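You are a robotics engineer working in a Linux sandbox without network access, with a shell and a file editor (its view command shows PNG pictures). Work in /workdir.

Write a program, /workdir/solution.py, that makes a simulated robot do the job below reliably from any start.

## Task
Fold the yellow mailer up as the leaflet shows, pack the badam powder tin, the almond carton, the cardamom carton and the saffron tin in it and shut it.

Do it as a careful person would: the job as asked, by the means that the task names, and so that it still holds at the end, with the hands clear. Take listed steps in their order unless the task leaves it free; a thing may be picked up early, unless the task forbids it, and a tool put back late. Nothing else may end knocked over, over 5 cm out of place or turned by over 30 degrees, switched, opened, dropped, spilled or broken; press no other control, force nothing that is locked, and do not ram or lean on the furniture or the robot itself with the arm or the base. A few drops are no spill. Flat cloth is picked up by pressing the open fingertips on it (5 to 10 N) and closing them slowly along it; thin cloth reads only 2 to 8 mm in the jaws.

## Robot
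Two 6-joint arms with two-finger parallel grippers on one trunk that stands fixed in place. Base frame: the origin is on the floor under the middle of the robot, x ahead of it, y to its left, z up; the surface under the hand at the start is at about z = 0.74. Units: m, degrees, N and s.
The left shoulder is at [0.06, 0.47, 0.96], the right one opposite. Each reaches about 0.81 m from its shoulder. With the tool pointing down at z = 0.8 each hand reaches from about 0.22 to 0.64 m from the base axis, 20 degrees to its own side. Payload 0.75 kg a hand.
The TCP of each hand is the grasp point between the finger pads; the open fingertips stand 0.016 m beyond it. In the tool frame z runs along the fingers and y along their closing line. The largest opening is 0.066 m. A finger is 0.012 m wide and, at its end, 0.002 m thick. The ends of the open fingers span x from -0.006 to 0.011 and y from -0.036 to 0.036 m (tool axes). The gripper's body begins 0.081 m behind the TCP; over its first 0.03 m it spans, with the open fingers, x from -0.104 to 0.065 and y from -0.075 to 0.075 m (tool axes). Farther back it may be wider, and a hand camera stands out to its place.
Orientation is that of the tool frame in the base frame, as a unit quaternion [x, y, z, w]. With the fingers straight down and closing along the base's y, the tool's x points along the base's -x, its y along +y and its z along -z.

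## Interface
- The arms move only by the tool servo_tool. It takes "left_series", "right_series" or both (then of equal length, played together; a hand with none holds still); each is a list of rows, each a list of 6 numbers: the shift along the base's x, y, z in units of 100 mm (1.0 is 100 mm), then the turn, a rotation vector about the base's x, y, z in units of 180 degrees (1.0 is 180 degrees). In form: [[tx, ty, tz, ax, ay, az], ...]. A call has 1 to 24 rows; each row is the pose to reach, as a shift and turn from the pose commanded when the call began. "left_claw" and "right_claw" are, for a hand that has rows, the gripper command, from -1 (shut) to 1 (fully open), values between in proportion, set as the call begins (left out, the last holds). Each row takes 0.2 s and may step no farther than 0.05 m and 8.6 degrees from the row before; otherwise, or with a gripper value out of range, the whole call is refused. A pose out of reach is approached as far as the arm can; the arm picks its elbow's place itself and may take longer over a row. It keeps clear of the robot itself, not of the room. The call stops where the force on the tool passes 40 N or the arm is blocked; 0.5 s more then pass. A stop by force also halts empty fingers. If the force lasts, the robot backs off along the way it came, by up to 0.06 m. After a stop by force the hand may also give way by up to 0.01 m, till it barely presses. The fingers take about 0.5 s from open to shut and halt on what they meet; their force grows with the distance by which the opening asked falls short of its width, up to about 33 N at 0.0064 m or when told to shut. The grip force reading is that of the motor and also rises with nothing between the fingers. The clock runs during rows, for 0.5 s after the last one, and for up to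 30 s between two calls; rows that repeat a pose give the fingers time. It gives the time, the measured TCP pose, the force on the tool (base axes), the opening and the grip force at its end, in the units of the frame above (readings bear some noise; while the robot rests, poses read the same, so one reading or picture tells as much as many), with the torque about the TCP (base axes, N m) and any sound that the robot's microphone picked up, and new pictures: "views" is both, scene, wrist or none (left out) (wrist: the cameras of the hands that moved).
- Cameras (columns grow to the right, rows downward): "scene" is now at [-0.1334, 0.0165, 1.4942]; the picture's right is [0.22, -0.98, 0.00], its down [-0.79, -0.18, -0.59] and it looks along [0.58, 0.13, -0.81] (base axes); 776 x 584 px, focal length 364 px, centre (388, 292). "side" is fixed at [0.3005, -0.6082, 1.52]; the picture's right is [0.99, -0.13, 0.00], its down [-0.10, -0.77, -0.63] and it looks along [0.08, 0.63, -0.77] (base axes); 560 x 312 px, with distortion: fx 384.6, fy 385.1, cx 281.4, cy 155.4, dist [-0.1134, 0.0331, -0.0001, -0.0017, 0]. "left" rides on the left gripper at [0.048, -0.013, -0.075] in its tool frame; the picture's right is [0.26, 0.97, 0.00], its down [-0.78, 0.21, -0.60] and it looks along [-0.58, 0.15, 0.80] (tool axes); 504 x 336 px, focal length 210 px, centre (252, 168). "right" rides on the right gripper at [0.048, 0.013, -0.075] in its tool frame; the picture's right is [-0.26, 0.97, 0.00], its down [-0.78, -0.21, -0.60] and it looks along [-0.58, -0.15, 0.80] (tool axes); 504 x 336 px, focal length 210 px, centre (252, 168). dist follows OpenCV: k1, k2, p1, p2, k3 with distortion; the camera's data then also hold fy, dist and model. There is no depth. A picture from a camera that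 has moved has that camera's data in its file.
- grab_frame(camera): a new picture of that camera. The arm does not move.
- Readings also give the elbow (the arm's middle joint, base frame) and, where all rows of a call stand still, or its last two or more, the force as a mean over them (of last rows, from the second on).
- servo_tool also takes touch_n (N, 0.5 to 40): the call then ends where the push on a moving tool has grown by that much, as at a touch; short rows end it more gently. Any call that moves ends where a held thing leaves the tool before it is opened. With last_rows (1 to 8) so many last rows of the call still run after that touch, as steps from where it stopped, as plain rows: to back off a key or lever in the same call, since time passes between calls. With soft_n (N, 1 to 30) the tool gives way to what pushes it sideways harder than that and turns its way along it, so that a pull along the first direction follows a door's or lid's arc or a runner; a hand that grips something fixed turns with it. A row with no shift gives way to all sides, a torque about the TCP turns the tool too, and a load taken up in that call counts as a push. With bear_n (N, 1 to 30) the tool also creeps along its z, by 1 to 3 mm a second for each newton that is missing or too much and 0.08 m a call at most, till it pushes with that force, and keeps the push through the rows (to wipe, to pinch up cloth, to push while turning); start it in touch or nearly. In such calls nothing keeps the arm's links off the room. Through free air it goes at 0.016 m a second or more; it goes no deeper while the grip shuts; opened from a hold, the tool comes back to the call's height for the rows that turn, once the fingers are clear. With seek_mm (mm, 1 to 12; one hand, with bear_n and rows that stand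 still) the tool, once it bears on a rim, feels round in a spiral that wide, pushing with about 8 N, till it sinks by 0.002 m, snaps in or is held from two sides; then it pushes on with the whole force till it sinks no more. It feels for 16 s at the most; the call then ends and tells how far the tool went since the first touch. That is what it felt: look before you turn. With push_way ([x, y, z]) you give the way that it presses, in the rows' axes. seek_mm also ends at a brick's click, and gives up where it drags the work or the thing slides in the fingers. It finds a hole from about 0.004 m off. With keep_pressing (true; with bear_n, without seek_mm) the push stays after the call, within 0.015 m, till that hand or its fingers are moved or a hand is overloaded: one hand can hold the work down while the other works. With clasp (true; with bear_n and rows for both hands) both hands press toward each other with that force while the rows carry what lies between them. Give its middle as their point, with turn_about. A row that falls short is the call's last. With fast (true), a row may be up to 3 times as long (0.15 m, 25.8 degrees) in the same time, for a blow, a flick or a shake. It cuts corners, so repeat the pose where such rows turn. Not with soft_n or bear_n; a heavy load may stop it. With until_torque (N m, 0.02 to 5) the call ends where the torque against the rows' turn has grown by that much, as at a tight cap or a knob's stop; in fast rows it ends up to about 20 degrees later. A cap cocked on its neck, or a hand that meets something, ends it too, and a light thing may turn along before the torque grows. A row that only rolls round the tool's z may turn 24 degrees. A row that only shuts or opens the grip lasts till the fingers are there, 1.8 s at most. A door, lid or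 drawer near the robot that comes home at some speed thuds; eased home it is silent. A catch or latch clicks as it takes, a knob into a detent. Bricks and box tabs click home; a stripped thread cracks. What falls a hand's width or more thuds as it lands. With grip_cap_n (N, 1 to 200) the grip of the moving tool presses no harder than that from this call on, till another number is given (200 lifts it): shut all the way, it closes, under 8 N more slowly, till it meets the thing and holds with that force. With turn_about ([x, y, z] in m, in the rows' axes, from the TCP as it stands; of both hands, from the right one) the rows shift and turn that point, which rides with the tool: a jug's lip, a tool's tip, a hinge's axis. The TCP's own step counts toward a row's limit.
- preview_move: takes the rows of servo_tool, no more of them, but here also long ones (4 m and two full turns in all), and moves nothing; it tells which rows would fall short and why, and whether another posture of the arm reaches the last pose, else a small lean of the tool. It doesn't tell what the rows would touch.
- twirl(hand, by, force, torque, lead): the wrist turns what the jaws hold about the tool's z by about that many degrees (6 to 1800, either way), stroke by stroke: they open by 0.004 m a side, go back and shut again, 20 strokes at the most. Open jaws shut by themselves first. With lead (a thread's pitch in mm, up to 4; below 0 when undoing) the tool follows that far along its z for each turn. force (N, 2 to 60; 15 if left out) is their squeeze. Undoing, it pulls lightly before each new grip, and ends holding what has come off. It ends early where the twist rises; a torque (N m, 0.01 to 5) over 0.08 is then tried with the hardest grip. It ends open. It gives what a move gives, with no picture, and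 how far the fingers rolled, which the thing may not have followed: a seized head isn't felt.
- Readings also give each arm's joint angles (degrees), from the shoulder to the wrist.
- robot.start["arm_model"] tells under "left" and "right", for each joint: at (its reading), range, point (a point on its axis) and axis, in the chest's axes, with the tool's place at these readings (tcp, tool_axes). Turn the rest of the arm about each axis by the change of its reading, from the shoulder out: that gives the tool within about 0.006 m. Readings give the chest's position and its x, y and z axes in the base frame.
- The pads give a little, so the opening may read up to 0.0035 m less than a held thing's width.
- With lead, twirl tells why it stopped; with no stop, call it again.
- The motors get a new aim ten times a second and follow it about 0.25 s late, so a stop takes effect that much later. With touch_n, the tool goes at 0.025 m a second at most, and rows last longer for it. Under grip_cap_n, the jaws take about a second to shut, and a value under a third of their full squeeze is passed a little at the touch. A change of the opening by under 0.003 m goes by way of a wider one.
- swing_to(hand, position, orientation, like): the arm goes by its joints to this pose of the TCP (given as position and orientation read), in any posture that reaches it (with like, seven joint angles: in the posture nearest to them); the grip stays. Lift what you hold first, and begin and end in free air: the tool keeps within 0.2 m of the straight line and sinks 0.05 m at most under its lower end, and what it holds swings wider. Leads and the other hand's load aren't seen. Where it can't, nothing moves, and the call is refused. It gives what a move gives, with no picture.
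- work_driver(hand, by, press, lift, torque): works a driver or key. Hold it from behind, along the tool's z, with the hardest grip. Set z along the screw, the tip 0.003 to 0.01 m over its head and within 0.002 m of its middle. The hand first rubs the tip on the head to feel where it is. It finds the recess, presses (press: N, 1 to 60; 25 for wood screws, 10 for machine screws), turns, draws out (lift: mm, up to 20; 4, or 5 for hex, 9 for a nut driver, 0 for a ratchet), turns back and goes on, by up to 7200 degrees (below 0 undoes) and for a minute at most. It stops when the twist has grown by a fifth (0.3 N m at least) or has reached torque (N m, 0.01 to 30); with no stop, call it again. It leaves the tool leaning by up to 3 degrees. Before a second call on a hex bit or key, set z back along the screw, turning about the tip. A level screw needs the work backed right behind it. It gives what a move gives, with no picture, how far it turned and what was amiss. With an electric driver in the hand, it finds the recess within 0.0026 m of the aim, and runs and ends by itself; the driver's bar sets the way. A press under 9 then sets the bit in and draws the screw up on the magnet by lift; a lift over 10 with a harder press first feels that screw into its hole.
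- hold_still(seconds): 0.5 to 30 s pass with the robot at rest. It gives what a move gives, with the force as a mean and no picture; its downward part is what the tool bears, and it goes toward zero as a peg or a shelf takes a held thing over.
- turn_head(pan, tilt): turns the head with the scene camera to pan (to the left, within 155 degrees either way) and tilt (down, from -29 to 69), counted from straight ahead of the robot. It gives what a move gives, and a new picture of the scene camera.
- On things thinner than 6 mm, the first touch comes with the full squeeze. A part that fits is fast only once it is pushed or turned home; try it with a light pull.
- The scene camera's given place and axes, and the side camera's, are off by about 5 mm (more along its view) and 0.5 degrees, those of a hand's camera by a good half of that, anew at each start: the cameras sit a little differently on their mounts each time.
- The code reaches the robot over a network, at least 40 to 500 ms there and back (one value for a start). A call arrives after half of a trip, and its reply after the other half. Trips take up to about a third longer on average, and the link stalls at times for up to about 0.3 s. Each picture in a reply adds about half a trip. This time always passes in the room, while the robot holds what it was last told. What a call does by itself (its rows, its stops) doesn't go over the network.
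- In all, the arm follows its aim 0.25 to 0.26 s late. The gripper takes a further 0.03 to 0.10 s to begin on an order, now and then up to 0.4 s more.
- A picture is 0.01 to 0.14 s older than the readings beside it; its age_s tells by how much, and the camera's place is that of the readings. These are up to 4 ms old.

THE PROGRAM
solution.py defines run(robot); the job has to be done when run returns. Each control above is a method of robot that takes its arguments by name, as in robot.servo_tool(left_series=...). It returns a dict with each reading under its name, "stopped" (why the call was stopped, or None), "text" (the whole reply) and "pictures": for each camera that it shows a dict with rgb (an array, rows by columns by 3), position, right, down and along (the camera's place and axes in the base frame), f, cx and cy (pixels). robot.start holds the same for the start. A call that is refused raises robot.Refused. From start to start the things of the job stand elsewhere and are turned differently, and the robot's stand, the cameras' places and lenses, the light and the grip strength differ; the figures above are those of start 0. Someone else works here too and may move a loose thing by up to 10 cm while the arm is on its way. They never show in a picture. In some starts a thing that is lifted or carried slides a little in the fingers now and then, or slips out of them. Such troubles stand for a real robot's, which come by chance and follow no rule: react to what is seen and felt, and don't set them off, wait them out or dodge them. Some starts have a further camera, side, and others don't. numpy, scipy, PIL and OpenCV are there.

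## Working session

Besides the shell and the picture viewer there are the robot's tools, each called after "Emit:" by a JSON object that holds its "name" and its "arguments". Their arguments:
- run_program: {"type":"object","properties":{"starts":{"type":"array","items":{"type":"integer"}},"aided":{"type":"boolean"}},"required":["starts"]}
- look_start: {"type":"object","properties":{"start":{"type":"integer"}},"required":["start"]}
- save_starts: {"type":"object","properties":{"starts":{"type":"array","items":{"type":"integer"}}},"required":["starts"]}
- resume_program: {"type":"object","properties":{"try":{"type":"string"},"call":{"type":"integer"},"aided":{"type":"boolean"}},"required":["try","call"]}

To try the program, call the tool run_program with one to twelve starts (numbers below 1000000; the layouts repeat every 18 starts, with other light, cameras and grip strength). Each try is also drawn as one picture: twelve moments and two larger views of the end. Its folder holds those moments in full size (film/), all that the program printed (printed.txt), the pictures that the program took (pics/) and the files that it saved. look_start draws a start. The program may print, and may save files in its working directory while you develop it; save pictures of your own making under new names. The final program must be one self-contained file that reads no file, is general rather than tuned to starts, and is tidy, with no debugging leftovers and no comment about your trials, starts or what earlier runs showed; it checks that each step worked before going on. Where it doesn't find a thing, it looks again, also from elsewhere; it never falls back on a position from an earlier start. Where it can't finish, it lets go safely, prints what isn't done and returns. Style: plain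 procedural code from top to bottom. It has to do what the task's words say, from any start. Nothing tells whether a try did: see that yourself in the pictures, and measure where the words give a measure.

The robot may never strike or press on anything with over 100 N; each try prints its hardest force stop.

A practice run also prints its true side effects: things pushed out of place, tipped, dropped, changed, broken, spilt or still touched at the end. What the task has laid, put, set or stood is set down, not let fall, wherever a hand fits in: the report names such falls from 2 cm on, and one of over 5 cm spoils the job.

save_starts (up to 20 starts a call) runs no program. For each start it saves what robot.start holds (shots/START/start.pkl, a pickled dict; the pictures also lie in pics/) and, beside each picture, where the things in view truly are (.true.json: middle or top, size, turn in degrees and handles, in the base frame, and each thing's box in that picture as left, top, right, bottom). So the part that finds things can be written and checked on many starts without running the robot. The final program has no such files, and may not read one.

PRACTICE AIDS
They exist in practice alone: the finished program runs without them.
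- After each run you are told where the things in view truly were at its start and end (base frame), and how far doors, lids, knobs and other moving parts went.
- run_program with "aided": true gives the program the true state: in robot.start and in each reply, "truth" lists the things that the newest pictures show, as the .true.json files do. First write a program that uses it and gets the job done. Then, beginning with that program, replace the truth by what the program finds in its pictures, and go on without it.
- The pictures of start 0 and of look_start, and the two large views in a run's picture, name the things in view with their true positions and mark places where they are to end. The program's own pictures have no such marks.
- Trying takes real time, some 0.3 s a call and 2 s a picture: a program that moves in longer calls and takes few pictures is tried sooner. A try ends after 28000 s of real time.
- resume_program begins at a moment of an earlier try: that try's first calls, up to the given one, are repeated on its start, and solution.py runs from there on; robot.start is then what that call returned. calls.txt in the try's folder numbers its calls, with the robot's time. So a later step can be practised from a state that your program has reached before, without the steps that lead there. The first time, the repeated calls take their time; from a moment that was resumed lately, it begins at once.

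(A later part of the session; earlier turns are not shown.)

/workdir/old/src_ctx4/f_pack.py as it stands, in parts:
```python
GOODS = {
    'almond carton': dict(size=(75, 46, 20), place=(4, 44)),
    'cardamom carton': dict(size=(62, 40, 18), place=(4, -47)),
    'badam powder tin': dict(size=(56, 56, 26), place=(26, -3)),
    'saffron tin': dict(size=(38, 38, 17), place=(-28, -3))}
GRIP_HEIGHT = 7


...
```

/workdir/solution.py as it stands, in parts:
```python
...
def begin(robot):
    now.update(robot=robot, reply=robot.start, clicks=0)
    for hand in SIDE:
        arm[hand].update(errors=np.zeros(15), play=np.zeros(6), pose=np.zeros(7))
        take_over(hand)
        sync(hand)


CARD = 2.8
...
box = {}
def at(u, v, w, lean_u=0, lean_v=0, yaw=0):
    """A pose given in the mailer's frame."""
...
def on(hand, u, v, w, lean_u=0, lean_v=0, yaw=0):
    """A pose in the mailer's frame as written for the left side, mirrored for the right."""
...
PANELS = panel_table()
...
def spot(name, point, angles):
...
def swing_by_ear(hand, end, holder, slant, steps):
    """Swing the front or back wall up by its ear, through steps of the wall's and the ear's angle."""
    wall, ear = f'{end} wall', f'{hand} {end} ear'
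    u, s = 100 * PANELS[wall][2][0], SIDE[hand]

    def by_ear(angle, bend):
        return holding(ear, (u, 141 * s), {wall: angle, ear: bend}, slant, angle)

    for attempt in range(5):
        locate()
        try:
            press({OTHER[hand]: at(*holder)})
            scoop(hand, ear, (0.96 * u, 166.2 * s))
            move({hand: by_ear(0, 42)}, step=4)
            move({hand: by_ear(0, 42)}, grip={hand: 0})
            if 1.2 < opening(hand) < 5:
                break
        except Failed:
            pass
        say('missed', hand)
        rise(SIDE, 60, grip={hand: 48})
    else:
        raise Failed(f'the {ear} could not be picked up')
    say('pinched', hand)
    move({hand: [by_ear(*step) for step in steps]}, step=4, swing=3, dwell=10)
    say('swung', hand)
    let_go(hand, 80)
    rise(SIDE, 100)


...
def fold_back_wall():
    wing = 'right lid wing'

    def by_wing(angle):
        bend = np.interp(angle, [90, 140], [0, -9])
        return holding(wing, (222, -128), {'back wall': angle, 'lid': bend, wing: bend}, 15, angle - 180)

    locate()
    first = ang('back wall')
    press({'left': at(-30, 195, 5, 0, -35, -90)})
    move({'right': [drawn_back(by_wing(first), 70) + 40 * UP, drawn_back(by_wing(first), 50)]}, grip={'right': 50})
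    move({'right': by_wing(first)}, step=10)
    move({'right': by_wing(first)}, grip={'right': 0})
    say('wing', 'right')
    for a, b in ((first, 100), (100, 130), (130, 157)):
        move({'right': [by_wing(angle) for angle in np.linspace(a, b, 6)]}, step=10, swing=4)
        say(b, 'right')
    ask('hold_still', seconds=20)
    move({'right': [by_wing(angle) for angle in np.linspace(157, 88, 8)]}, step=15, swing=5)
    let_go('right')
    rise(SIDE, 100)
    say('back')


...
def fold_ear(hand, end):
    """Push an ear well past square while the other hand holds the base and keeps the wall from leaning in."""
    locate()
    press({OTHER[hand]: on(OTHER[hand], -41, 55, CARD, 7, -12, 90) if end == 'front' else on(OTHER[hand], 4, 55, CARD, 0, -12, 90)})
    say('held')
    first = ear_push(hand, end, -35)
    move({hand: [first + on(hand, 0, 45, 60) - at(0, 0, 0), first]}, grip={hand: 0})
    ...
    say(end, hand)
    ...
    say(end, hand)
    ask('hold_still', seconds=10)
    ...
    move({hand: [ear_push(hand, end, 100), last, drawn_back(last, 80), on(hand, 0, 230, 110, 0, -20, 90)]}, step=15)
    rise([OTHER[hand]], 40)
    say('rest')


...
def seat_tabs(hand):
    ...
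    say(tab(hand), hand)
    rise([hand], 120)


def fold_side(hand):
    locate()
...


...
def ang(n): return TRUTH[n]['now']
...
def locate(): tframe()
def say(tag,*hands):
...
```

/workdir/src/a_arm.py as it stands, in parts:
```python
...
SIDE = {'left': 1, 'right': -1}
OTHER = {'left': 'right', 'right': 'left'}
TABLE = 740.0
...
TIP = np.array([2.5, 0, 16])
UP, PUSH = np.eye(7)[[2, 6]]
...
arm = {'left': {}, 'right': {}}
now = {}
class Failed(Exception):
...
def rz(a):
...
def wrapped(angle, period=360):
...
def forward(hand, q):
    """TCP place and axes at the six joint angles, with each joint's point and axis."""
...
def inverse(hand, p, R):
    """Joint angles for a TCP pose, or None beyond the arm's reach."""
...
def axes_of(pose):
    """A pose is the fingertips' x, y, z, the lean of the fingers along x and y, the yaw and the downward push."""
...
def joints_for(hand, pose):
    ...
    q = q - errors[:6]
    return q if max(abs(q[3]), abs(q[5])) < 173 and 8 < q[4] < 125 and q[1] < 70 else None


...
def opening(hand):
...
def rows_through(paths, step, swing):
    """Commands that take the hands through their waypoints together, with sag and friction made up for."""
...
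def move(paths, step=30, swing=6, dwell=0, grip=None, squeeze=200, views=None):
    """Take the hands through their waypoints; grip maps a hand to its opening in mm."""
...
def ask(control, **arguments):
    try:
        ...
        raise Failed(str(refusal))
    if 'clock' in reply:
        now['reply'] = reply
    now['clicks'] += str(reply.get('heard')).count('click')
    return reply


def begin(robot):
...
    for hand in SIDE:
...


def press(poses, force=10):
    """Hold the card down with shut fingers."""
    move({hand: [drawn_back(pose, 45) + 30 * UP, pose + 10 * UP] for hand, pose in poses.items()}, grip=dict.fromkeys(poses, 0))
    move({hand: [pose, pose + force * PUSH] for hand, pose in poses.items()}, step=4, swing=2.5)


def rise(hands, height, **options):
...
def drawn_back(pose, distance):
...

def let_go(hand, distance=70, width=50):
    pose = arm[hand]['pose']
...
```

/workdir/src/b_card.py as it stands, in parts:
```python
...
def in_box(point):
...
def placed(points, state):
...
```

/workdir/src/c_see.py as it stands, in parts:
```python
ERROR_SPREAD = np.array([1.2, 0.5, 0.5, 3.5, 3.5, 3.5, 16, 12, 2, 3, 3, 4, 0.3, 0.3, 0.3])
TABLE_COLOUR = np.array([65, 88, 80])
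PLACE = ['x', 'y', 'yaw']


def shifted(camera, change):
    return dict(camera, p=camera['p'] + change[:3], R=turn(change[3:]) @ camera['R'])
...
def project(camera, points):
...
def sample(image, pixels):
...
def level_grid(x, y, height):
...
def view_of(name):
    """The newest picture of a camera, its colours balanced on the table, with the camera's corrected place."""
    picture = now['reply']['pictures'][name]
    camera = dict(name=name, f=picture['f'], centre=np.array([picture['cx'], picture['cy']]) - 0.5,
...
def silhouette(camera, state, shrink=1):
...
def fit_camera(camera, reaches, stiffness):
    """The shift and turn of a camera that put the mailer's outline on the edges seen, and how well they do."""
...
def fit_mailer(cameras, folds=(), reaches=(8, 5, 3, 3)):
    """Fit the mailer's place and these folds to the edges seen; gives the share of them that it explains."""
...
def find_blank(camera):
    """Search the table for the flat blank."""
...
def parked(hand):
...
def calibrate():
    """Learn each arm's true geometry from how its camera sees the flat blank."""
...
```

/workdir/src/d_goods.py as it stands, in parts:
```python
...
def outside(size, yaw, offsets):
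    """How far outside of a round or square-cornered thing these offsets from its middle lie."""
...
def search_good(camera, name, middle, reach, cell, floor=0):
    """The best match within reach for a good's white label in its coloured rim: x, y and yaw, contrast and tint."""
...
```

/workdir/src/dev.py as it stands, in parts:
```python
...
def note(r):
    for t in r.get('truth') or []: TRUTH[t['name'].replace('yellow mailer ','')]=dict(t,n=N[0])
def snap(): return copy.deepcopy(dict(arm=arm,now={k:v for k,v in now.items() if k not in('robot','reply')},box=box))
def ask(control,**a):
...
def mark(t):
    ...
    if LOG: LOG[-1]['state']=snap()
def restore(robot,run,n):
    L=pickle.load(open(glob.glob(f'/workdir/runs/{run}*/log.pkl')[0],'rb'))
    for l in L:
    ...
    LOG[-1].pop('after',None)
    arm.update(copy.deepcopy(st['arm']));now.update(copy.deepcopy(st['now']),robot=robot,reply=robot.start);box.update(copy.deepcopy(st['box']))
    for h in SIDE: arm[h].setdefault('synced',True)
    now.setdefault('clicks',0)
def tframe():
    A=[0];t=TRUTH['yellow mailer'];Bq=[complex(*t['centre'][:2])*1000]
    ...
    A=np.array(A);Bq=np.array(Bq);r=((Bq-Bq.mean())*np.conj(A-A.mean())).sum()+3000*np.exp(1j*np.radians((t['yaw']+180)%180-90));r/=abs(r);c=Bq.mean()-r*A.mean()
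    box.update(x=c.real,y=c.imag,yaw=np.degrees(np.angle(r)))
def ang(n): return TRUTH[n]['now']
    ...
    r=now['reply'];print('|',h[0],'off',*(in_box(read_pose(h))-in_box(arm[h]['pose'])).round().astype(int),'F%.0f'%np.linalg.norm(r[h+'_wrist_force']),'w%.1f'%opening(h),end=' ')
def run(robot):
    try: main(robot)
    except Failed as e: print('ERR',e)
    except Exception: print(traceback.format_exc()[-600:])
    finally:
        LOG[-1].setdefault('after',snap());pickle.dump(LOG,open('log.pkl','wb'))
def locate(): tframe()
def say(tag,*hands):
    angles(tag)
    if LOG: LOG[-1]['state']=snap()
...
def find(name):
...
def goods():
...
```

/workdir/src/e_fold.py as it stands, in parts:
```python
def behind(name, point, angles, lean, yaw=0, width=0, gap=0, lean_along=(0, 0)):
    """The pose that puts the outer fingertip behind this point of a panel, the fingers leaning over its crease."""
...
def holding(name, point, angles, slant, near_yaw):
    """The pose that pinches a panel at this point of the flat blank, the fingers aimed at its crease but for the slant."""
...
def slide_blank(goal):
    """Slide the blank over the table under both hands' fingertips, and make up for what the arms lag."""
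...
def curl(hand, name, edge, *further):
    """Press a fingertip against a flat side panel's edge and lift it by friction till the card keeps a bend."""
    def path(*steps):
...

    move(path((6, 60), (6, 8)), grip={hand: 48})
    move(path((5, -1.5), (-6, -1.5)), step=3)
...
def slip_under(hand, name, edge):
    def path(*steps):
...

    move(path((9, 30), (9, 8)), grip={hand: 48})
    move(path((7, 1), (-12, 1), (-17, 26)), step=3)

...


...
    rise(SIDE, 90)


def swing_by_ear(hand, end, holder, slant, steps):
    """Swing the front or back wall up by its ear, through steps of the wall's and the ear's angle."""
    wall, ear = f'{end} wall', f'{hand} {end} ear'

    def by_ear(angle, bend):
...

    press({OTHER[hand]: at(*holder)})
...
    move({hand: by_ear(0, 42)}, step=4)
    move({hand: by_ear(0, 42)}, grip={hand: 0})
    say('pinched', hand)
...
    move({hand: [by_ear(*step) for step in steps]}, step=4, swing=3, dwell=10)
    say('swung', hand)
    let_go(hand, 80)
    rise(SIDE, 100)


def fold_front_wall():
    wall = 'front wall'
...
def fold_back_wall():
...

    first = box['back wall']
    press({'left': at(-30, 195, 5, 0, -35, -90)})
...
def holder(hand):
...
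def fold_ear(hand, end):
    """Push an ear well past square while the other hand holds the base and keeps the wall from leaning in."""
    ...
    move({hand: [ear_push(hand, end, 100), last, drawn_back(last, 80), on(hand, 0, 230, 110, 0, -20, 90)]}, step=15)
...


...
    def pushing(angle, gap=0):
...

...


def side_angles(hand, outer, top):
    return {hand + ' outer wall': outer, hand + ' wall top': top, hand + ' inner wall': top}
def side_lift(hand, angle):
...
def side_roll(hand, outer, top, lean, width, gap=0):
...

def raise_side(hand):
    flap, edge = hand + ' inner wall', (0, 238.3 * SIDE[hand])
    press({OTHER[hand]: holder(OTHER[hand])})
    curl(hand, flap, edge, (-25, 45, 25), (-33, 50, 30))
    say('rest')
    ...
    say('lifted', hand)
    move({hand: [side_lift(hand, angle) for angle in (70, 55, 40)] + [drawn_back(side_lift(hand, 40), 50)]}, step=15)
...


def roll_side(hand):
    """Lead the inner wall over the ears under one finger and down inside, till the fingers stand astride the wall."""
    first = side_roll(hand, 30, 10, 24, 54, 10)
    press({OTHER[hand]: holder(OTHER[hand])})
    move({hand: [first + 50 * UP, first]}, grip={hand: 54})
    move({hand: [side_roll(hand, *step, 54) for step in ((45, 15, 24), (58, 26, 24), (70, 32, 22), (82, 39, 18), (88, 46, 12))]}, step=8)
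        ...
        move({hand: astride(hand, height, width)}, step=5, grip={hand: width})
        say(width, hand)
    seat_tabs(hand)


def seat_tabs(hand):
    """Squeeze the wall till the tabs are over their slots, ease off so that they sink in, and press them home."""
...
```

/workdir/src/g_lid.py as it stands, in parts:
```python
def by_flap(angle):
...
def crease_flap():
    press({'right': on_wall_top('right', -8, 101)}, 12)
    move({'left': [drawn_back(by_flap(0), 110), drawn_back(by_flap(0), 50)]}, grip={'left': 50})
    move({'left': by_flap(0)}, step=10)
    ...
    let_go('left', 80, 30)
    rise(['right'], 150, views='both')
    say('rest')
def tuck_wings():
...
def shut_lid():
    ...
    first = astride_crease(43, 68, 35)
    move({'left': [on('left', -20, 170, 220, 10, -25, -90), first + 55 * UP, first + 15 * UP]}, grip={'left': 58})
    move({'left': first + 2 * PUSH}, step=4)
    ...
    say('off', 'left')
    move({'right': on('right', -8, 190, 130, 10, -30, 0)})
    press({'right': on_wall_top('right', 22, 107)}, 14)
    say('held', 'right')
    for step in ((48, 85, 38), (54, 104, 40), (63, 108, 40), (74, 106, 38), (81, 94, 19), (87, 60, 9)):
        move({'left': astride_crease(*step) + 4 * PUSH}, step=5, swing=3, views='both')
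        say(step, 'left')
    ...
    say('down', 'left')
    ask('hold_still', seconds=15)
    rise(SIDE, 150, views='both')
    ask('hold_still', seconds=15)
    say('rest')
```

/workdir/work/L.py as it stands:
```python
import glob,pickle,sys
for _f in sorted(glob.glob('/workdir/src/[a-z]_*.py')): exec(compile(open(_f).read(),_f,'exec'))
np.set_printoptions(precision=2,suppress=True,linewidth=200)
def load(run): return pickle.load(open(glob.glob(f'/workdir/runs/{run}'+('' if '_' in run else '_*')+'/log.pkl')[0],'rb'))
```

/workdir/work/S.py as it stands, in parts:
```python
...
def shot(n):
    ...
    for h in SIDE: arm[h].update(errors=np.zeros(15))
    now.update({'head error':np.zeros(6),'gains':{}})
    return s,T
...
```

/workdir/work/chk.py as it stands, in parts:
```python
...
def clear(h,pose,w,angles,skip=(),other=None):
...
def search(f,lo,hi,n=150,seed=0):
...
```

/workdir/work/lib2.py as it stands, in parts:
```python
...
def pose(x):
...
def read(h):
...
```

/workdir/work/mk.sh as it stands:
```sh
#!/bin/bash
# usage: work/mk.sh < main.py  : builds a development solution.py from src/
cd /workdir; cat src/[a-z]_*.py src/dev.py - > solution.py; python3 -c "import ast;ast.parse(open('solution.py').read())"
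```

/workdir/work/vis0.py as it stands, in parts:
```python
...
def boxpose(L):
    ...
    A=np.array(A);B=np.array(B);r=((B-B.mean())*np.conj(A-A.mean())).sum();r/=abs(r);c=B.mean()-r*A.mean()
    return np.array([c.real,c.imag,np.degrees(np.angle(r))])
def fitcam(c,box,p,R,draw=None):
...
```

```bash
cd /workdir; cat >> src/c_see.py <<'E'
def overlap(cameras, state):
    return sum(camera['card'][::2, ::2][silhouette(camera, state, 2) > 0].sum() for camera in cameras)


def looking(hand):
    return on(hand, -10, 215, 140, 0, -14, -90)


def look(expected=None):
    """Measure the mailer's place and folds with all three cameras; the folds expected to have changed are searched widely."""
    expected = expected or {}
    move({hand: looking(hand) for hand in SIDE}, dwell=1, views='both', grip=dict.fromkeys(SIDE, 66))
    cameras = [view_of(name) for name in ('scene', *SIDE)]
    box.update(expected)
    for name, angle in expected.items():
        box[name] = max(range(0, 112, 3), key=lambda a: overlap(cameras, {**box, name: a}) - 0.5 * abs(a - angle))
    fit_mailer(cameras[:1], (), (16, 8))
    quality = fit_mailer(cameras, list(PANELS)[1:], (12, 7, 4, 3))
    seen(quality)


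E
python3 - <<'E'
s=open('/workdir/src/e_fold.py').read()
# generic hand motions go with the arm code
a=s.index('def press');b=s.index('def behind')
gen=s[a:b];s=s[b:]
a=s.index('def let_go');b=s.index('def swing_by_ear');gen+=s[a:b];s=s[:a]+s[b:]
t=open('/workdir/src/a_arm.py').read()
t=t.replace("now.update(robot=robot, reply=robot.start, clicks=0)","now.update({'robot': robot, 'reply': robot.start, 'clicks': 0, 'gains': {}, 'head error': np.zeros(6)})")
open('/workdir/src/a_arm.py','w').write(t+gen)
a=s.index('def swing_by_ear');b=s.index('def fold_front_wall')
s=s[:a]+'''def ear_edge(hand, end):
    return 96 * PANELS[end + ' wall'][2][0], 166.2 * SIDE[hand]


def curl_ear(hand, end):
    other = OTHER[hand]
    press({other: on(other, ear_edge(hand, end)[0], 50, CARD, 0, -20, -90)})
    curl(hand, f'{hand} {end} ear', ear_edge(hand, end))
    rise(SIDE, 90)


def swing_by_ear(hand, end, holder, slant, steps):
    """Swing the front or back wall up by its ear, through steps of the wall's and the ear's angle."""
    wall, ear = f'{end} wall', f'{hand} {end} ear'

    def by_ear(angle, bend):
        return holding(ear, np.multiply(ear_edge(hand, end), [1.04, 0.85]), {wall: angle, ear: bend}, slant, angle)

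    press({OTHER[hand]: at(*holder)})
    slip_under(hand, ear, ear_edge(hand, end))
    move({hand: by_ear(0, 42)}, step=4)
    move({hand: by_ear(0, 42)}, grip={hand: 0})
    say('pinched', hand)
    if not 1.2 < opening(hand) < 5:
        raise Failed(f'the {ear} is not between the fingers')
    move({hand: [by_ear(*step) for step in steps]}, step=4, swing=3, dwell=10)
    say('swung', hand)
    let_go(hand, 80)
    rise(SIDE, 100)


'''+s[b:]
s=s.replace("    locate()\n","").replace("ang('back wall')","box['back wall']")
a=s.index('def side_angles')
s=s[:a]+'''def square_wall(end):
    """Push the front or back wall upright again."""
    def pushing(angle, gap=0):
        if end == 'front':
            return behind('front wall', (-117, 45), {'front wall': angle + 4}, 12, 90, 0, gap, (0, -20))
        return at(*spot('left lid wing', (205, 125, -1 - gap), {'back wall': angle}), -8, -40, 90)

    first = pushing(box[end + ' wall'] - 4, 12)
    press({'right': holder('right')})
    move({'left': [drawn_back(first, 70), first]}, grip={'left': 0})
    move({'left': pushing(91)}, step=4, dwell=10)
    say(end, 'left')
    move({'left': [first, drawn_back(first, 70)]}, step=15)
    rise(SIDE, 110)


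'''+s[a:]
s=s.replace("    rise([OTHER[hand]], 40)\n    say('rest')","    rise(SIDE, 110)")
s=s[:s.index('def fold_side')]
s=s.replace('''def raise_side(hand):
    flap, edge = hand + ' inner wall', (0, 238.3 * SIDE[hand])
''','''def raise_side(hand):
    flap, edge = hand + ' inner wall', (0, 238.3 * SIDE[hand])
    press({OTHER[hand]: holder(OTHER[hand])})
''').replace('''[drawn_back(side_lift(hand, 40), 50)]}, step=15)
    say('rest')''','''[drawn_back(side_lift(hand, 40), 50)]}, step=15)
    rise(SIDE, 120)''').replace('''    first = side_roll(hand, 30, 10, 24, 54, 10)
''','''    first = side_roll(hand, 30, 10, 24, 54, 10)
    press({OTHER[hand]: holder(OTHER[hand])})
''').replace('''        say(width, hand)
''','''        say(width, hand)
    seat_tabs(hand)
''').replace("    rise([hand], 120)\n","    rise(SIDE, 120)\n")
open('/workdir/src/e_fold.py','w').write(s)
E
grep -n "rest" runs/058_start1/printed.txt runs/057_start1/printed.txt runs/049_start1/printed.txt| head; grep -n "ear\|first" runs/047_start1/solution.py | tail -12; sed -n '/^def main/,$p' runs/049_start1/solution.py
```

```text
runs/058_start1/printed.txt:2:241 rest riw:0 row:4 rwt:0 
runs/058_start1/printed.txt:5:246 rest riw:1 row:44 rwt:13 
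runs/049_start1/printed.txt:2:179 rest fw:87 lfe:83 
runs/049_start1/printed.txt:4:182 rest bw:86 
530:    ear, k = f'{hand} {end} ear', PANELS[end + ' wall'][2][0]
532:    u, v, w = spot(ear, np.array([k * 96, SIDE[hand] * 151, -2]), {end + ' wall': 81, ear: angle})
536:def fold_ear(hand, end):
537:    """Push an ear well past square while the other hand holds the base and keeps the wall from leaning in."""
541:    first = ear_push(hand, end, -35)
542:    move({hand: [first + on(hand, 0, 45, 60) - at(0, 0, 0), first]}, grip={hand: 0})
543:    move({hand: [ear_push(hand, end, angle) for angle in np.linspace(-10, 40, 3)]}, step=6)
545:    move({hand: [ear_push(hand, end, angle) for angle in np.linspace(40, 132, 6)]}, step=6)
548:    last = ear_push(hand, end, 70)
549:    move({hand: [ear_push(hand, end, 100), last, drawn_back(last, 80), on(hand, 0, 230, 110, 0, -20, 90)]}, step=15)
636:        for end in ('front','back'): fold_ear(h,end)
638:    mark('ears')
def main(robot):
    restore(robot,'048',175);tframe();h='left'
    move({h:[arm[h]['pose']+60*UP,on(h,-20,200,160,5,-10,90)]},grip={h:0})
    move({h:[nudge_front(79,15)+60*UP,nudge_front(79,15)]})
    move({h:[nudge_front(79),nudge_front(95)]},step=5);say('front',h)
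    move({h:[nudge_front(79,15),nudge_front(79,15)+60*UP]});say('rest')
    move({h:[on(h,0,200,150,0,-20,90),nudge_back(77,20)+[0,60,0,0,0,0,0],nudge_back(77,20)]})
    move({h:[nudge_back(77),nudge_back(91)]},step=6,views='both');say('back',h)
    move({h:[nudge_back(77,20),nudge_back(77,20)+[0,60,0,0,0,0,0],on(h,-20,230,160,5,-10,45)]});say('rest')
    hand=h
    move({hand: [side_roll(hand, 42, 20, 24, 54, 20) + 40 * UP, side_roll(hand, 42, 20, 24, 54, 20)]}, grip={hand: 54})
    mark('before roll')
    move({hand: [side_roll(hand, *step, 54) for step in ((45, 20, 24), (58, 26, 24), (70, 32, 22), (82, 39, 18), (90, 46, 12))]}, step=8)
    say('level', hand)
    for top, lean, width in ((58, 5, 48), (68, 0, 38)):
        move({hand: side_roll(hand, 90, top, lean, width)}, step=5, grip={hand: width})
        say(top, hand)
    move({hand: on(hand, -22, 104.8, 36, 17)}, step=3, dwell=5, grip={hand: 0}, squeeze=15)
    say('pinched', hand)
    let_go(hand, 80, 40)
    say('side')
```

```bash
cd /workdir; rm src/f_pack.py; cat >> src/d_goods.py <<'E'
def spot_goods(names):
    """Find goods with the head camera, turning the head if one is not seen."""
    for pan in (None, 15, -15, 0):
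        if pan is None:
            ask('grab_frame', camera='scene')
        else:
            ask('turn_head', pan=pan, tilt=HEAD_TILT)
        camera = view_of('scene')
        for name in names:
            place, contrast, tint = search_good(camera, name, (430, -50), (200, 430), 2)
            places[name] = place if contrast > 0.35 and tint > 0.05 else None
        names = [name for name in names if places[name] is None]
        if not names and not pan:
            return
    raise Failed(f'the {names[0]} was not found')


def gripping(x, y, yaw, tilt, height):
    """The pose that holds a thing level with its foot at this height, the fingers tilted toward the camera's side."""
    return np.r_[x, y, TABLE + 7 + height, -tilt * rz(yaw)[:2, 0], yaw, 0]


def obstacles(but):
    """Points on the robot's plate, the leaflet, the mailer's raised panels and the other goods."""
    across = np.arange(-500, 500, 10)
    points = [level_grid([130, 150, 170], across, 93), level_grid([675], across, 20), level_grid([690], across, 100)]
    points += [rim[rim[..., 2] > TABLE + 8] for rim in placed(RIMS, box).values()]
    for name, (x, y, yaw) in places.items():
        top = level_grid(*[np.arange(-44, 45, 4)] * 2, GOODS[name]['size'][2])
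        if name != but:
            points.append(top[outside(GOODS[name]['size'], yaw, top) < 1] + [x, y, 0])
    return np.vstack([mine.reshape(-1, 3) for mine in points])


def room(hand, pose, points):
    """The margin that the open hand has in this pose, to these points and to the limits of the arm."""
    q = joints_for(hand, pose)
    if q is None:
        return -99
    x, y, back = ((points - pose[:3]) @ axes_of(pose) * [1, 1, -1]).T
    flare = np.clip(back, 0, 68) * 0.41
    parts = [(abs(x) - 5 - flare, abs(y) - 35 - flare, -back, back - 91), (abs(x) - 29, abs(y) - 82, 87 - back, back - 220),
             (abs(x - 45) - 26, abs(y) - 39, 77 - back, back - 116), (abs(x + 70) - 43, abs(y) - 25, 100 - back, back - 153)]
    return min(min(np.max(part, 0).min() for part in parts), q[2] - 24, q[4] - 10, 170 - abs(q[5]))


def grips(hand, name, tilts):
    """The ways to pick a good up, as margin, yaw and tilt, the best first."""
    (x, y, yaw), size, points = places[name], GOODS[name]['size'], obstacles(name)
    yaws = [a for a in yaw + np.arange(-540, 541, 180 if size[0] > size[1] else 15) if -230 < a * SIDE[hand] < 170]
    ways = [(min(room(hand, drawn_back(gripping(x, y, a, tilt, 0), back), points) for back in (0, 70)), a, tilt) for a in yaws for tilt in tilts
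            if abs(a - np.degrees(np.arctan2(y - 470 * SIDE[hand], x - 60))) < 172]
    return sorted((way for way in ways if way[0] > 0), key=lambda way: -min(way[0], 10) + way[2] / 10 + abs(way[1] + 120 * SIDE[hand]) / 100)


def pick(hand, name, yaw, tilt):
    """Look at a good from close by till it is seen to lie still, then grip and lift it."""
    size = GOODS[name]['size']
    hover = drawn_back(gripping(*places[name][:2], yaw, tilt, 0), 70)
    move({hand: [turned(hand, hover), hover + 25 * UP, hover]}, grip={hand: 66}, dwell=1, views='wrist')
    for tolerance in (15, 2.5):
        place, contrast, tint = search_good(view_of(hand), name, places[name][:2], (8, 8), 1)
        change = place - places[name]
        sighted(name, place, contrast, tint)
        if contrast < 0.3 or np.hypot(*change[:2]) > tolerance or abs(wrapped(change[2], 180)) > 15:
            raise Failed(f'the {name} has moved')
        places[name], yaw = place, yaw + wrapped(change[2], 180)
        grip = gripping(*place[:2], yaw, tilt, 0)
        move({hand: drawn_back(grip, 40)} if tolerance > 5 else {hand: grip}, step=6, views='wrist' if tolerance > 5 else None)
    move({hand: grip}, grip={hand: 0}, squeeze=20, dwell=3)
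    say('picked', hand)
    move({hand: grip + 38 * UP}, step=15)
    if abs(opening(hand) - size[1] + 1) > 4:
        raise Failed(f'the {name} is not in the hand')
    return yaw


def set_down(hand, name, pose):
    move({hand: pose + 25 * UP}, step=15)
    move({hand: pose}, step=5)
    say('set', hand)
    move({hand: pose}, grip={hand: GOODS[name]['size'][1] + 7})
    move({hand: pose + 88 * UP}, step=15)


def free_room(camera, name):
    """A grid over the table with each point's distance from the table's edges, the other goods and the room that folding needs."""
    grid = level_grid(np.arange(180, 670, 4), np.arange(-520, 520, 4), 0)
    x, y = grid[..., 0], grid[..., 1]
    green = np.mean(sample(camera['green'], project(camera, grid))[15:-5] > 0.05, 0) > 0.55
    free = np.uint8((y > y[0, green].min() - 14) & (y < y[0, green].max() + 14) & (x > 180) & (x < 665))
    for near, far, half in ((180, 510, 243), (400, 470, 290), (510, 680, 195)):
        free[(x >= near) & (x <= far) & (abs(y) < half)] = 0
    for place in np.linspace([box[key] for key in PLACE], NEAR, 8):
        for corners in placed(FACES, dict(zip(PLACE, place))).values():
            cv2.fillPoly(free, [np.int32((corners[0] - grid[0, 0])[:, 1::-1] / 4 + 0.5)], 0)
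    return grid, 4 * cv2.distanceTransform(free, cv2.DIST_L2, 5)


def margins(grid, free, size, yaw):
    return cv2.erode(free, np.uint8(outside(size, yaw, level_grid(*[np.arange(-48, 49, 4)] * 2, 0)) < 0), borderValue=0)


def in_the_way(name):
    grid, free = free_room(view_of('scene'), name)
    i, j = np.int32((places[name][:2] - grid[0, 0, :2]) / 4 + 0.5)
    return margins(grid, free, GOODS[name]['size'], places[name][2])[i, j] < 4


def put_aside(name):
    """Move a good to the best free spot outside of the room that folding needs."""
    size, (x, y, lying) = GOODS[name]['size'], places[name]
    hand, points = 'left' if y > 0 else 'right', obstacles(name)
    grid, free = free_room(view_of('scene'), name)
    spots = []
    for end in (0, 45, 90, 135) if size[0] > size[1] else (0,):
        margin = margins(grid, free, size, end)
        reach = np.hypot(grid[..., 0] - 60, grid[..., 1] - 470 * SIDE[hand])
        cost = np.hypot(grid[..., 0] - x, grid[..., 1] - y) / 40 + np.maximum(abs(reach - 420) - 110, 0) / 8 - np.minimum(margin, 24)
        spots += [(c, *point[:2], end) for c, point in zip(cost[margin >= 8], grid[margin >= 8])]
    ways = grips(hand, name, (0, 15, 27, 36))
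    for cost, x, y, end in sorted(spots) if ways else ():
        if outside(size, end, points - [x, y, 0]).min() < 22:
            continue
        for margin, yaw, tilt in ways[:4]:
            goal = gripping(x, y, yaw + wrapped(end - lying, 180), tilt, 0)
            if room(hand, goal, points) > 5 and abs(goal[5] - np.degrees(np.arctan2(y - 470 * SIDE[hand], x - 60))) < 172:
                pick(hand, name, yaw, tilt)
                move({hand: goal + 38 * UP})
                return set_down(hand, name, goal)
    raise Failed(f'there is no way to put the {name} aside')


def pack(name):
    (u, v), width = GOODS[name]['place'], GOODS[name]['size'][1]
    hand, tilt = 'left' if places[name][1] > 0 else 'right', 0.55 * (u + 23)
    ways = grips(hand, name, [tilt])
    if not ways:
        return put_aside(name)
    first, last = pick(hand, name, *ways[0][1:]), box['yaw'] - 180 * SIDE[hand]
    wide, goal = on(hand, -50, 290, 0)[:2], gripping(*at(u, v, 0)[:2], last, tilt, CARD)
    move({hand: [gripping(*wide, first, tilt, 38), gripping(*wide, last, tilt, 38), gripping(*on(hand, u, 175, 0)[:2], last, tilt, 82)]})
    move({hand: goal + 79 * UP}, step=20)
    set_down(hand, name, goal)
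    if abs(v) > 30:
        start, end = (at(u, np.sign(v) * side, 11, tilt, 0, -180 * SIDE[hand]) for side in (abs(v) - width / 2 - 16, 75 - width))
        move({hand: start + 40 * UP}, grip={hand: 0})
        move({hand: [start, end]}, step=5)
        move({hand: [start, start + 85 * UP]}, step=15)


E
python3 - <<'E'
import re
def sub(f,*pairs):
    s=open(f).read()
    for a,b in pairs:
        assert a in s,(f,a)
        s=s.replace(a,b)
    open(f,'w').write(s)
sub('/workdir/src/d_goods.py',("place=(-28, -3))}\n","place=(-28, -3))}\nplaces = {}\n"))
sub('/workdir/src/a_arm.py',("def press(",'''def turned(hand, pose):
    """The hand's present pose with the yaw of the given one."""
    return np.r_[arm[hand]['pose'][:5], pose[5], 0]


def press('''),("[drawn_back(pose, 45) + 30 * UP,","[turned(hand, pose), drawn_back(pose, 45) + 35 * UP,"),
("    if 'clock' in reply:\n        now['reply'] = reply\n","    if 'clock' in reply:\n        now['reply'] = reply\n    now['pictures'].update(reply.get('pictures') or {})\n"),("'gains': {},","'pictures': {}, 'gains': {},"))
sub('/workdir/src/c_see.py',("now['reply']['pictures'][name]","now['pictures'][name]"),("PLACE = ['x', 'y', 'yaw']\n","PLACE = ['x', 'y', 'yaw']\nNEAR, MIDWAY, FAR = (338, 0, 0), (405, 0, 0), (435, 0, 0)\nHEAD_TILT = 54\n"),
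("    move({hand: looking(hand) for hand in SIDE}, dwell=1,","    move({hand: [np.r_[looking(hand)[:5], arm[hand]['pose'][5], 0], looking(hand)] for hand in SIDE}, dwell=1,"))
sub('/workdir/src/e_fold.py',
("    move(path((6, 60), (6, 8)), grip","    move(path((6, 90), (6, 8)), grip"),
("    move(path((9, 30), (9, 8)), grip","    move(path((9, 50), (9, 8)), grip"),
("[first + on(hand, 0, 45, 60) - at(0, 0, 0), first]","[turned(hand, first), first + on(hand, 0, 45, 60) - at(0, 0, 0), first]"),
("[drawn_back(first, 70), first]}","[turned('left', first), drawn_back(first, 70), first]}"),
("[first + 50 * UP, first]","[on(hand, -20, 260, 150, 10, -14), first + 40 * UP, first]"))
sub('/workdir/src/g_lid.py',("[drawn_back(by_flap(0), 110),","[turned('left', by_flap(0)), drawn_back(by_flap(0), 130),"),
("(54, 104, 40), (63, 108, 40), (74, 106, 38)","(53, 108, 40), (62, 113, 40), (73, 110, 38)"),
("swing=3, views='both')","swing=3)"),(", views='both')",")"),("    ask('hold_still', seconds=15)\n    say('rest')\n",""))
sub('/workdir/src/dev.py',("not in('robot','reply')},box=box))","not in('robot','reply','pictures')},box=box,places=places))"),
("box.update(copy.deepcopy(st['box']))","box.update(copy.deepcopy(st['box']));places.update(st.get('places',{}));now['pictures']={}"),
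("def restore(robot,run,n):\n    L=pickle.load(open(glob.glob(f'/workdir/runs/{run}*/log.pkl')[0],'rb'))","def restore(robot,run,n):\n    L=pickle.load(open(f'/workdir/runs/{run}/log.pkl','rb'))"))
sub('/workdir/work/S.py',("'gains':{}","'gains':{},'pictures':s['pictures']"))
s=open('/workdir/src/dev.py').read()
s=s.replace("def tframe():","def tbox():").replace("    box.update(x=c.real,y=c.imag,yaw=np.degrees(np.angle(r)))","    return np.array([c.real,c.imag,np.degrees(np.angle(r))])")
s=s.replace("def locate(): tframe()\n",'''def mine(p):
    t,b=now['frame'];return np.r_[rz(b[2]-t[2])[:2,:2]@(p[:2]-t[:2])+b[:2],p[2]+b[2]-t[2]]
def anchor(): now['frame']=tbox(),np.array([box[k] for k in PLACE])
def seen(q):
    bad=['%s %.0f/%.0f'%(''.join(w[0] for w in n.split()),box[n],ang(n)) for n in PANELS if n in TRUTH and TRUTH[n]['n']==N[0] and abs(box[n]-ang(n))>4]
    say('LOOK q%.2f e%s %s;'%(q,np.array([box[k] for k in PLACE])-mine(tbox()),','.join(bad)))
def sighted(name,place,c,t):
    e=place-mine(np.array(find(name)));e[2]=wrapped(e[2],180)*('cart' in name);print(N[0],name[:4],e,'c%.2f t%.2f'%(c,t))
''')
open('/workdir/src/dev.py','w').write(s)
open('/workdir/work/ed.py','w').write('''def sub(f,*pairs):
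    f='/workdir/src/'+f+'.py';s=open(f).read()
    for a,b in pairs:
        assert a in s,(f,a)
        s=s.replace(a,b)
    open(f,'w').write(s)
def redef(f,text):
    import re
    f='/workdir/src/'+f+'.py';s=open(f).read()
    for block in re.split(r'(?m)^(?=def )',text):
        if not block.strip(): continue
        name=re.match(r'def (\\w+)',block)[1];block=block.rstrip()+'\\n\\n\\n'
        m=re.search(r'(?ms)^def %s\\(.*?(?=^\\S|\\Z)'%name+'',s.replace('def '+name+'(','def '+name+'(',1))
        if m: s=s[:m.start()]+block+s[m.end():];last=m.start()+len(block)
        else:
            last=locals().get('last',len(s));s=s[:last]+block+s[last:];last+=len(block)
    open(f,'w').write(s)
''')
E
cat > src/h_job.py <<'E'
def recover():
    """Let go and draw both hands clear."""
    move({hand: arm[hand]['pose'] * (1 - PUSH) for hand in SIDE}, grip={hand: min(opening(hand) + 14, 66) for hand in SIDE})
    move({hand: drawn_back(arm[hand]['pose'], 40) for hand in SIDE}, step=10)
    rise(SIDE, 120)


def achieve(what, action, observe, done, tries=3):
    for attempt in range(tries):
        if done():
            return
        mark(what)
        try:
            action()
        except Failed as trouble:
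            say(str(trouble)[:70])
            recover()
        observe()
    if not done():
        raise Failed(what)


def survey():
    move({hand: [np.r_[parked(hand)[:5], arm[hand]['pose'][5], 0], parked(hand)] for hand in SIDE}, grip=dict.fromkeys(SIDE, 66))
    spot_goods(GOODS)


def slide_to(goal):
    achieve(f'slide {goal[0]}', lambda: slide_blank(goal), look, lambda: (abs(np.array([box[key] for key in PLACE]) - goal) < [9, 8, 2.5]).all())


def fold(action, expected, least):
    name = next(iter(expected))
    achieve(name, action, lambda: look(expected), lambda: box[name] > least)


def prepare():
    ask('turn_head', pan=0, tilt=HEAD_TILT)
    survey()
    if not find_blank(view_of('scene')):
        raise Failed('the mailer was not found')
    now['head error'] = fit_camera(view_of('scene'), (4, 3), np.repeat([0.2, 2], 3))[0]
    anchor()
    calibrate()
    survey()
    for name in GOODS:
        achieve('aside ' + name, lambda: put_aside(name), survey, lambda: not in_the_way(name), 4)


def fold_walls():
    slide_to(NEAR)
    fold(lambda: curl_ear('right', 'back'), {'right back ear': 12}, 4)
    fold(lambda: swing_by_ear('right', 'back', (10, -10, 5, 32, -12, -90), 30, ((20, 40), (40, 32), (60, 20), (80, 5), (102, -9))), {'back wall': 46, 'right back ear': 6}, 30)
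    slide_to(MIDWAY)
    fold(lambda: curl_ear('left', 'front'), {'left front ear': 12}, 4)
    fold(lambda: swing_by_ear('left', 'front', (-30, -20, 4, 0, 25, 90), 8, ((18, 42), (38, 44))), {'front wall': 14, 'left front ear': 18}, 8)
    fold(fold_front_wall, {'front wall': 86, 'left front ear': 0}, 70)
    fold(fold_back_wall, {'back wall': 86, 'right back ear': 0}, 70)
    slide_to(FAR)


def fold_sides():
    for hand in ('right', 'left'):
        for end in ('front', 'back'):
            fold(lambda: fold_ear(hand, end), {f'{hand} {end} ear': 81}, 60)
    for hand in SIDE:
        fold(lambda: raise_side(hand), {hand + ' outer wall': 44, hand + ' wall top': 13}, 25)
        for end in ('front', 'back'):
            fold(lambda: square_wall(end), {end + ' wall': 86}, 82.5)
        fold(lambda: roll_side(hand), side_angles(hand, 90, 90), 84)


def packed(name):
    return (abs(in_box(places[name])[:2]) < [60, 95]).all()


def pack_goods():
    survey()
    for name in GOODS:
        achieve('pack ' + name, lambda: pack(name), survey, lambda: packed(name), 4)
    goods()


def shut():
    look()
    fold(crease_flap, {'tuck flap': 67}, 55)
    fold(lambda: (tuck_wings(), shut_lid()), {'lid': 92, 'tuck flap': 87, 'left lid wing': 88, 'right lid wing': 88}, 86)


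E
cat > work/dry.py <<'E'
# kinematic dry run of the folding steps under random calibration errors
exec(open('/workdir/work/L.py').read())
def say(*a):pass
def tab(h):return ''
Q=[]
def move(paths,**k):
    rows=rows_through({h:np.vstack([arm[h]['pose'],p]) for h,p in paths.items()},30,8)
    for h in rows: arm[h].update(rows[h][-1]);Q.extend(r['q'] for r in rows[h])
def ask(*a,**k):pass
def sync(h):pass
def opening(h):return 2
def read_pose(h):return arm[h]['pose']
now['clicks']=0
S=[('slide',338,lambda:slide_blank((405,0,0))),('curlb',338,lambda:curl_ear('right','back')),('swingb',338,lambda:swing_by_ear('right','back',(10,-10,5,32,-12,-90),30,((20,40),(40,32),(60,20),(80,5),(102,-9)))),
('curlf',405,lambda:curl_ear('left','front')),('swingf',405,lambda:swing_by_ear('left','front',(-30,-20,4,0,25,90),8,((18,42),(38,44)))),('front',405,fold_front_wall),('back',405,fold_back_wall),
('earf',435,lambda:fold_ear('left','front')),('earb',435,lambda:fold_ear('left','back')),('raise',435,lambda:raise_side('left')),('sqf',435,lambda:square_wall('front')),('sqb',435,lambda:square_wall('back')),('roll',435,lambda:roll_side('left')),('flap',435,crease_flap),('lid',435,lambda:(tuck_wings(),shut_lid()))]
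rng=np.random.default_rng(0)
for name,x,f in S:
    if sys.argv[1:] and name not in sys.argv: continue
    out=[];fails=[]
    for k in range(12):
        box.update(x=x+rng.uniform(-9,9),y=rng.uniform(-8,8),yaw=rng.uniform(-3,3));box.update({'back wall':46 if name=='back' else 78,'front wall':78});Q.clear()
        for h in SIDE:
            arm[h].update(errors=rng.normal(size=15)*ERROR_SPREAD*.8,pose=looking(h),play=np.zeros(6));q=joints_for(h,looking(h));arm[h].update(q=q,sent=forward(h,q)[:2])
        try: f();q=np.array(Q);out.append([q[:,2].min(),-abs(q[:,3]).max(),q[:,4].min(),-q[:,4].max(),-abs(q[:,5]).max()])
        except Failed as e: fails.append(str(e))
    print(name,abs(np.min(out,0)).round() if out else '',len(fails),fails[:1])
E
python3 work/dry.py
```

```text
slide [91. 33. 14. 56. 71.] 0 []
curlb [68. 46. 33. 61. 70.] 0 []
swingb [ 45. 103.  30.  85. 167.] 0 []
curlf [94. 65. 19. 56. 72.] 0 []
swingf [ 75. 133.  21.  73.  83.] 0 []
front [69. 48. 15. 61. 86.] 0 []
back [ 44. 129.  28.  95. 138.] 5 ['the right hand cannot reach [ 588. -157.  858.  -13.   78. -125.    0.]']
earf [ 77.  34.   9.  61. 145.] 0 []
earb [ 50. 146.  16.  78. 135.] 0 []
raise [ 70.  55.  25.  61. 140.] 0 []
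sqf [ 73.  21.  20.  62. 151.] 0 []
sqb [ 38.  51.  36.  89. 142.] 0 []
roll [ 72.  58.   9.  62. 143.] 0 []
flap [ 67. 161.  22.  83. 119.] 0 []
lid [ 40. 111.  11.  89. 156.] 0 []
```

```bash
cd /workdir; sed -i "s/Q.extend(r\['q'\] for r in rows\[h\])/Q.extend(np.r_[r['q'],SIDE[h],in_box(r['pose']),r['pose'][3:6]] for r in rows[h])/; s/len(fails),fails\[:1\])/len(fails),fails[:1],q[q[:,4].argmin()][6:].round())/" work/dry.py; python3 work/dry.py slide front earf earb roll lid; python3 - <<'E'
exec(open('/workdir/work/S.py').read())
s,T=shot(1)
print([j['range'] for j in s['arm_model']['left']['joints']] if 'joints' in s['arm_model']['left'] else s['arm_model']['left'])
for p in([588,-157,858,-13,78,-125,0],):
    R=axes_of(p);print(inverse('right',np.array(p[:3])-R@TIP,R))
E
```

```text
slide [91. 33. 14. 56. 71.] 0 [] [  1. -14.  90.   3.   8. -20. -89.]
front [73. 50. 12. 59. 82.] 0 [] [  1. -56.  35.  56.  19. -20. -91.]
earf [ 69.  33.  13.  66. 146.] 0 [] [   1. -100.  141.   26.    9.  -20.   91.]
earb [ 55. 142.  11.  75. 135.] 0 [] [  1.  35.  76.  36.  26. -42.  90.]
roll [ 66.  58.  12.  66. 143.] 0 [] [  1. -22. 228.  49.  17. -24.   0.]
lid [ 30. 109.  10.  99. 157.] 0 [] [  -1.  -31. -181.  134.   30.   19.    9.]
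{'at': [42.56, 15.61, 0.0, 82.62, 0.01, 82.48, 42.42], 'range': [[-175.0, 175.0], [-104.0, 70.0], [0.0, 0.0], [2.0, 178.0], [-175.0, 175.0], [-105.0, 126.0], [-175.0, 175.0]], 'point': [[0.06, 0.47, -0.048], [0.06, 0.47, 0.0], [0.06, 0.47, 0.0], [0.1617, 0.3766, 0.2729], [0.3075, 0.2427, 0.2443], [0.3804, 0.1758, 0.23], [0.3794, 0.1767, 0.1252]], 'axis': [[0.0, 0.0, -1.0], [0.6763, 0.7366, 0.0], [0.0, 0.0, 0.0], [0.6763, 0.7366, 0.0], [-0.729, 0.6694, 0.1431], [0.6763, 0.7366, -0.0002], [0.0093, -0.0083, 0.9999]], 'slides': [False, False, False, False, False, False, False], 'tcp': [0.3786, 0.1774, 0.0302], 'tool_axes': [[-1.0, 0.0016, 0.0085], [0.0017, 1.0, 0.0083], [-0.0085, 0.0083, -0.9999]]}
[ 10.44  66.59  48.53  80.49  84.51 109.89]
```

```bash
cd /workdir; python3 - <<'E'
exec(open('work/ed.py').read())
sub('a_arm',("8 < q[4] < 125","3 < q[4] < 125"))
sub('c_see',("(405, 0, 0)","(366, 0, 0)"))
sub('h_job',("    slide_to(MIDWAY)\n","    slide_to(FAR)\n"),("    fold(fold_back_wall","    slide_to(MIDWAY)\n    fold(fold_back_wall"))
sub('g_lid',("on('right', -8, 190, 130, 10, -30, 0)","on('right', -20, 215, 130, 5, -5, 0)"),("on('left', -20, 170, 220, 10, -25, -90)","on('left', -20, 170, 220, 0, -20, -90)"))
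E
cat > work/full.sh <<'F'
#!/bin/bash
/workdir/work/mk.sh <<'E'
def main(robot):
    note(robot.start);begin(robot);prepare();fold_walls();fold_sides();pack_goods();shut();print('DONE')
E
F
chmod +x work/full.sh
python3 - <<'E'
s=open('/workdir/src/dev.py').read()
s=s.replace("def run(robot):\n    try: main(robot)\n    except Failed as e: print('ERR',e)\n    except Exception: print(traceback.format_exc()[-600:])\n    finally:\n","def run(robot):\n    import sys\n    out=sys.stdout;sys.stdout=open('out.txt','w')\n    try: main(robot)\n    except Failed as e: print('ERR',e)\n    except Exception: print(traceback.format_exc()[-600:])\n    finally:\n        sys.stdout.close();sys.stdout=out\n")
open('/workdir/src/dev.py','w').write(s)
E
work/full.sh
```

```text
(no output)
```

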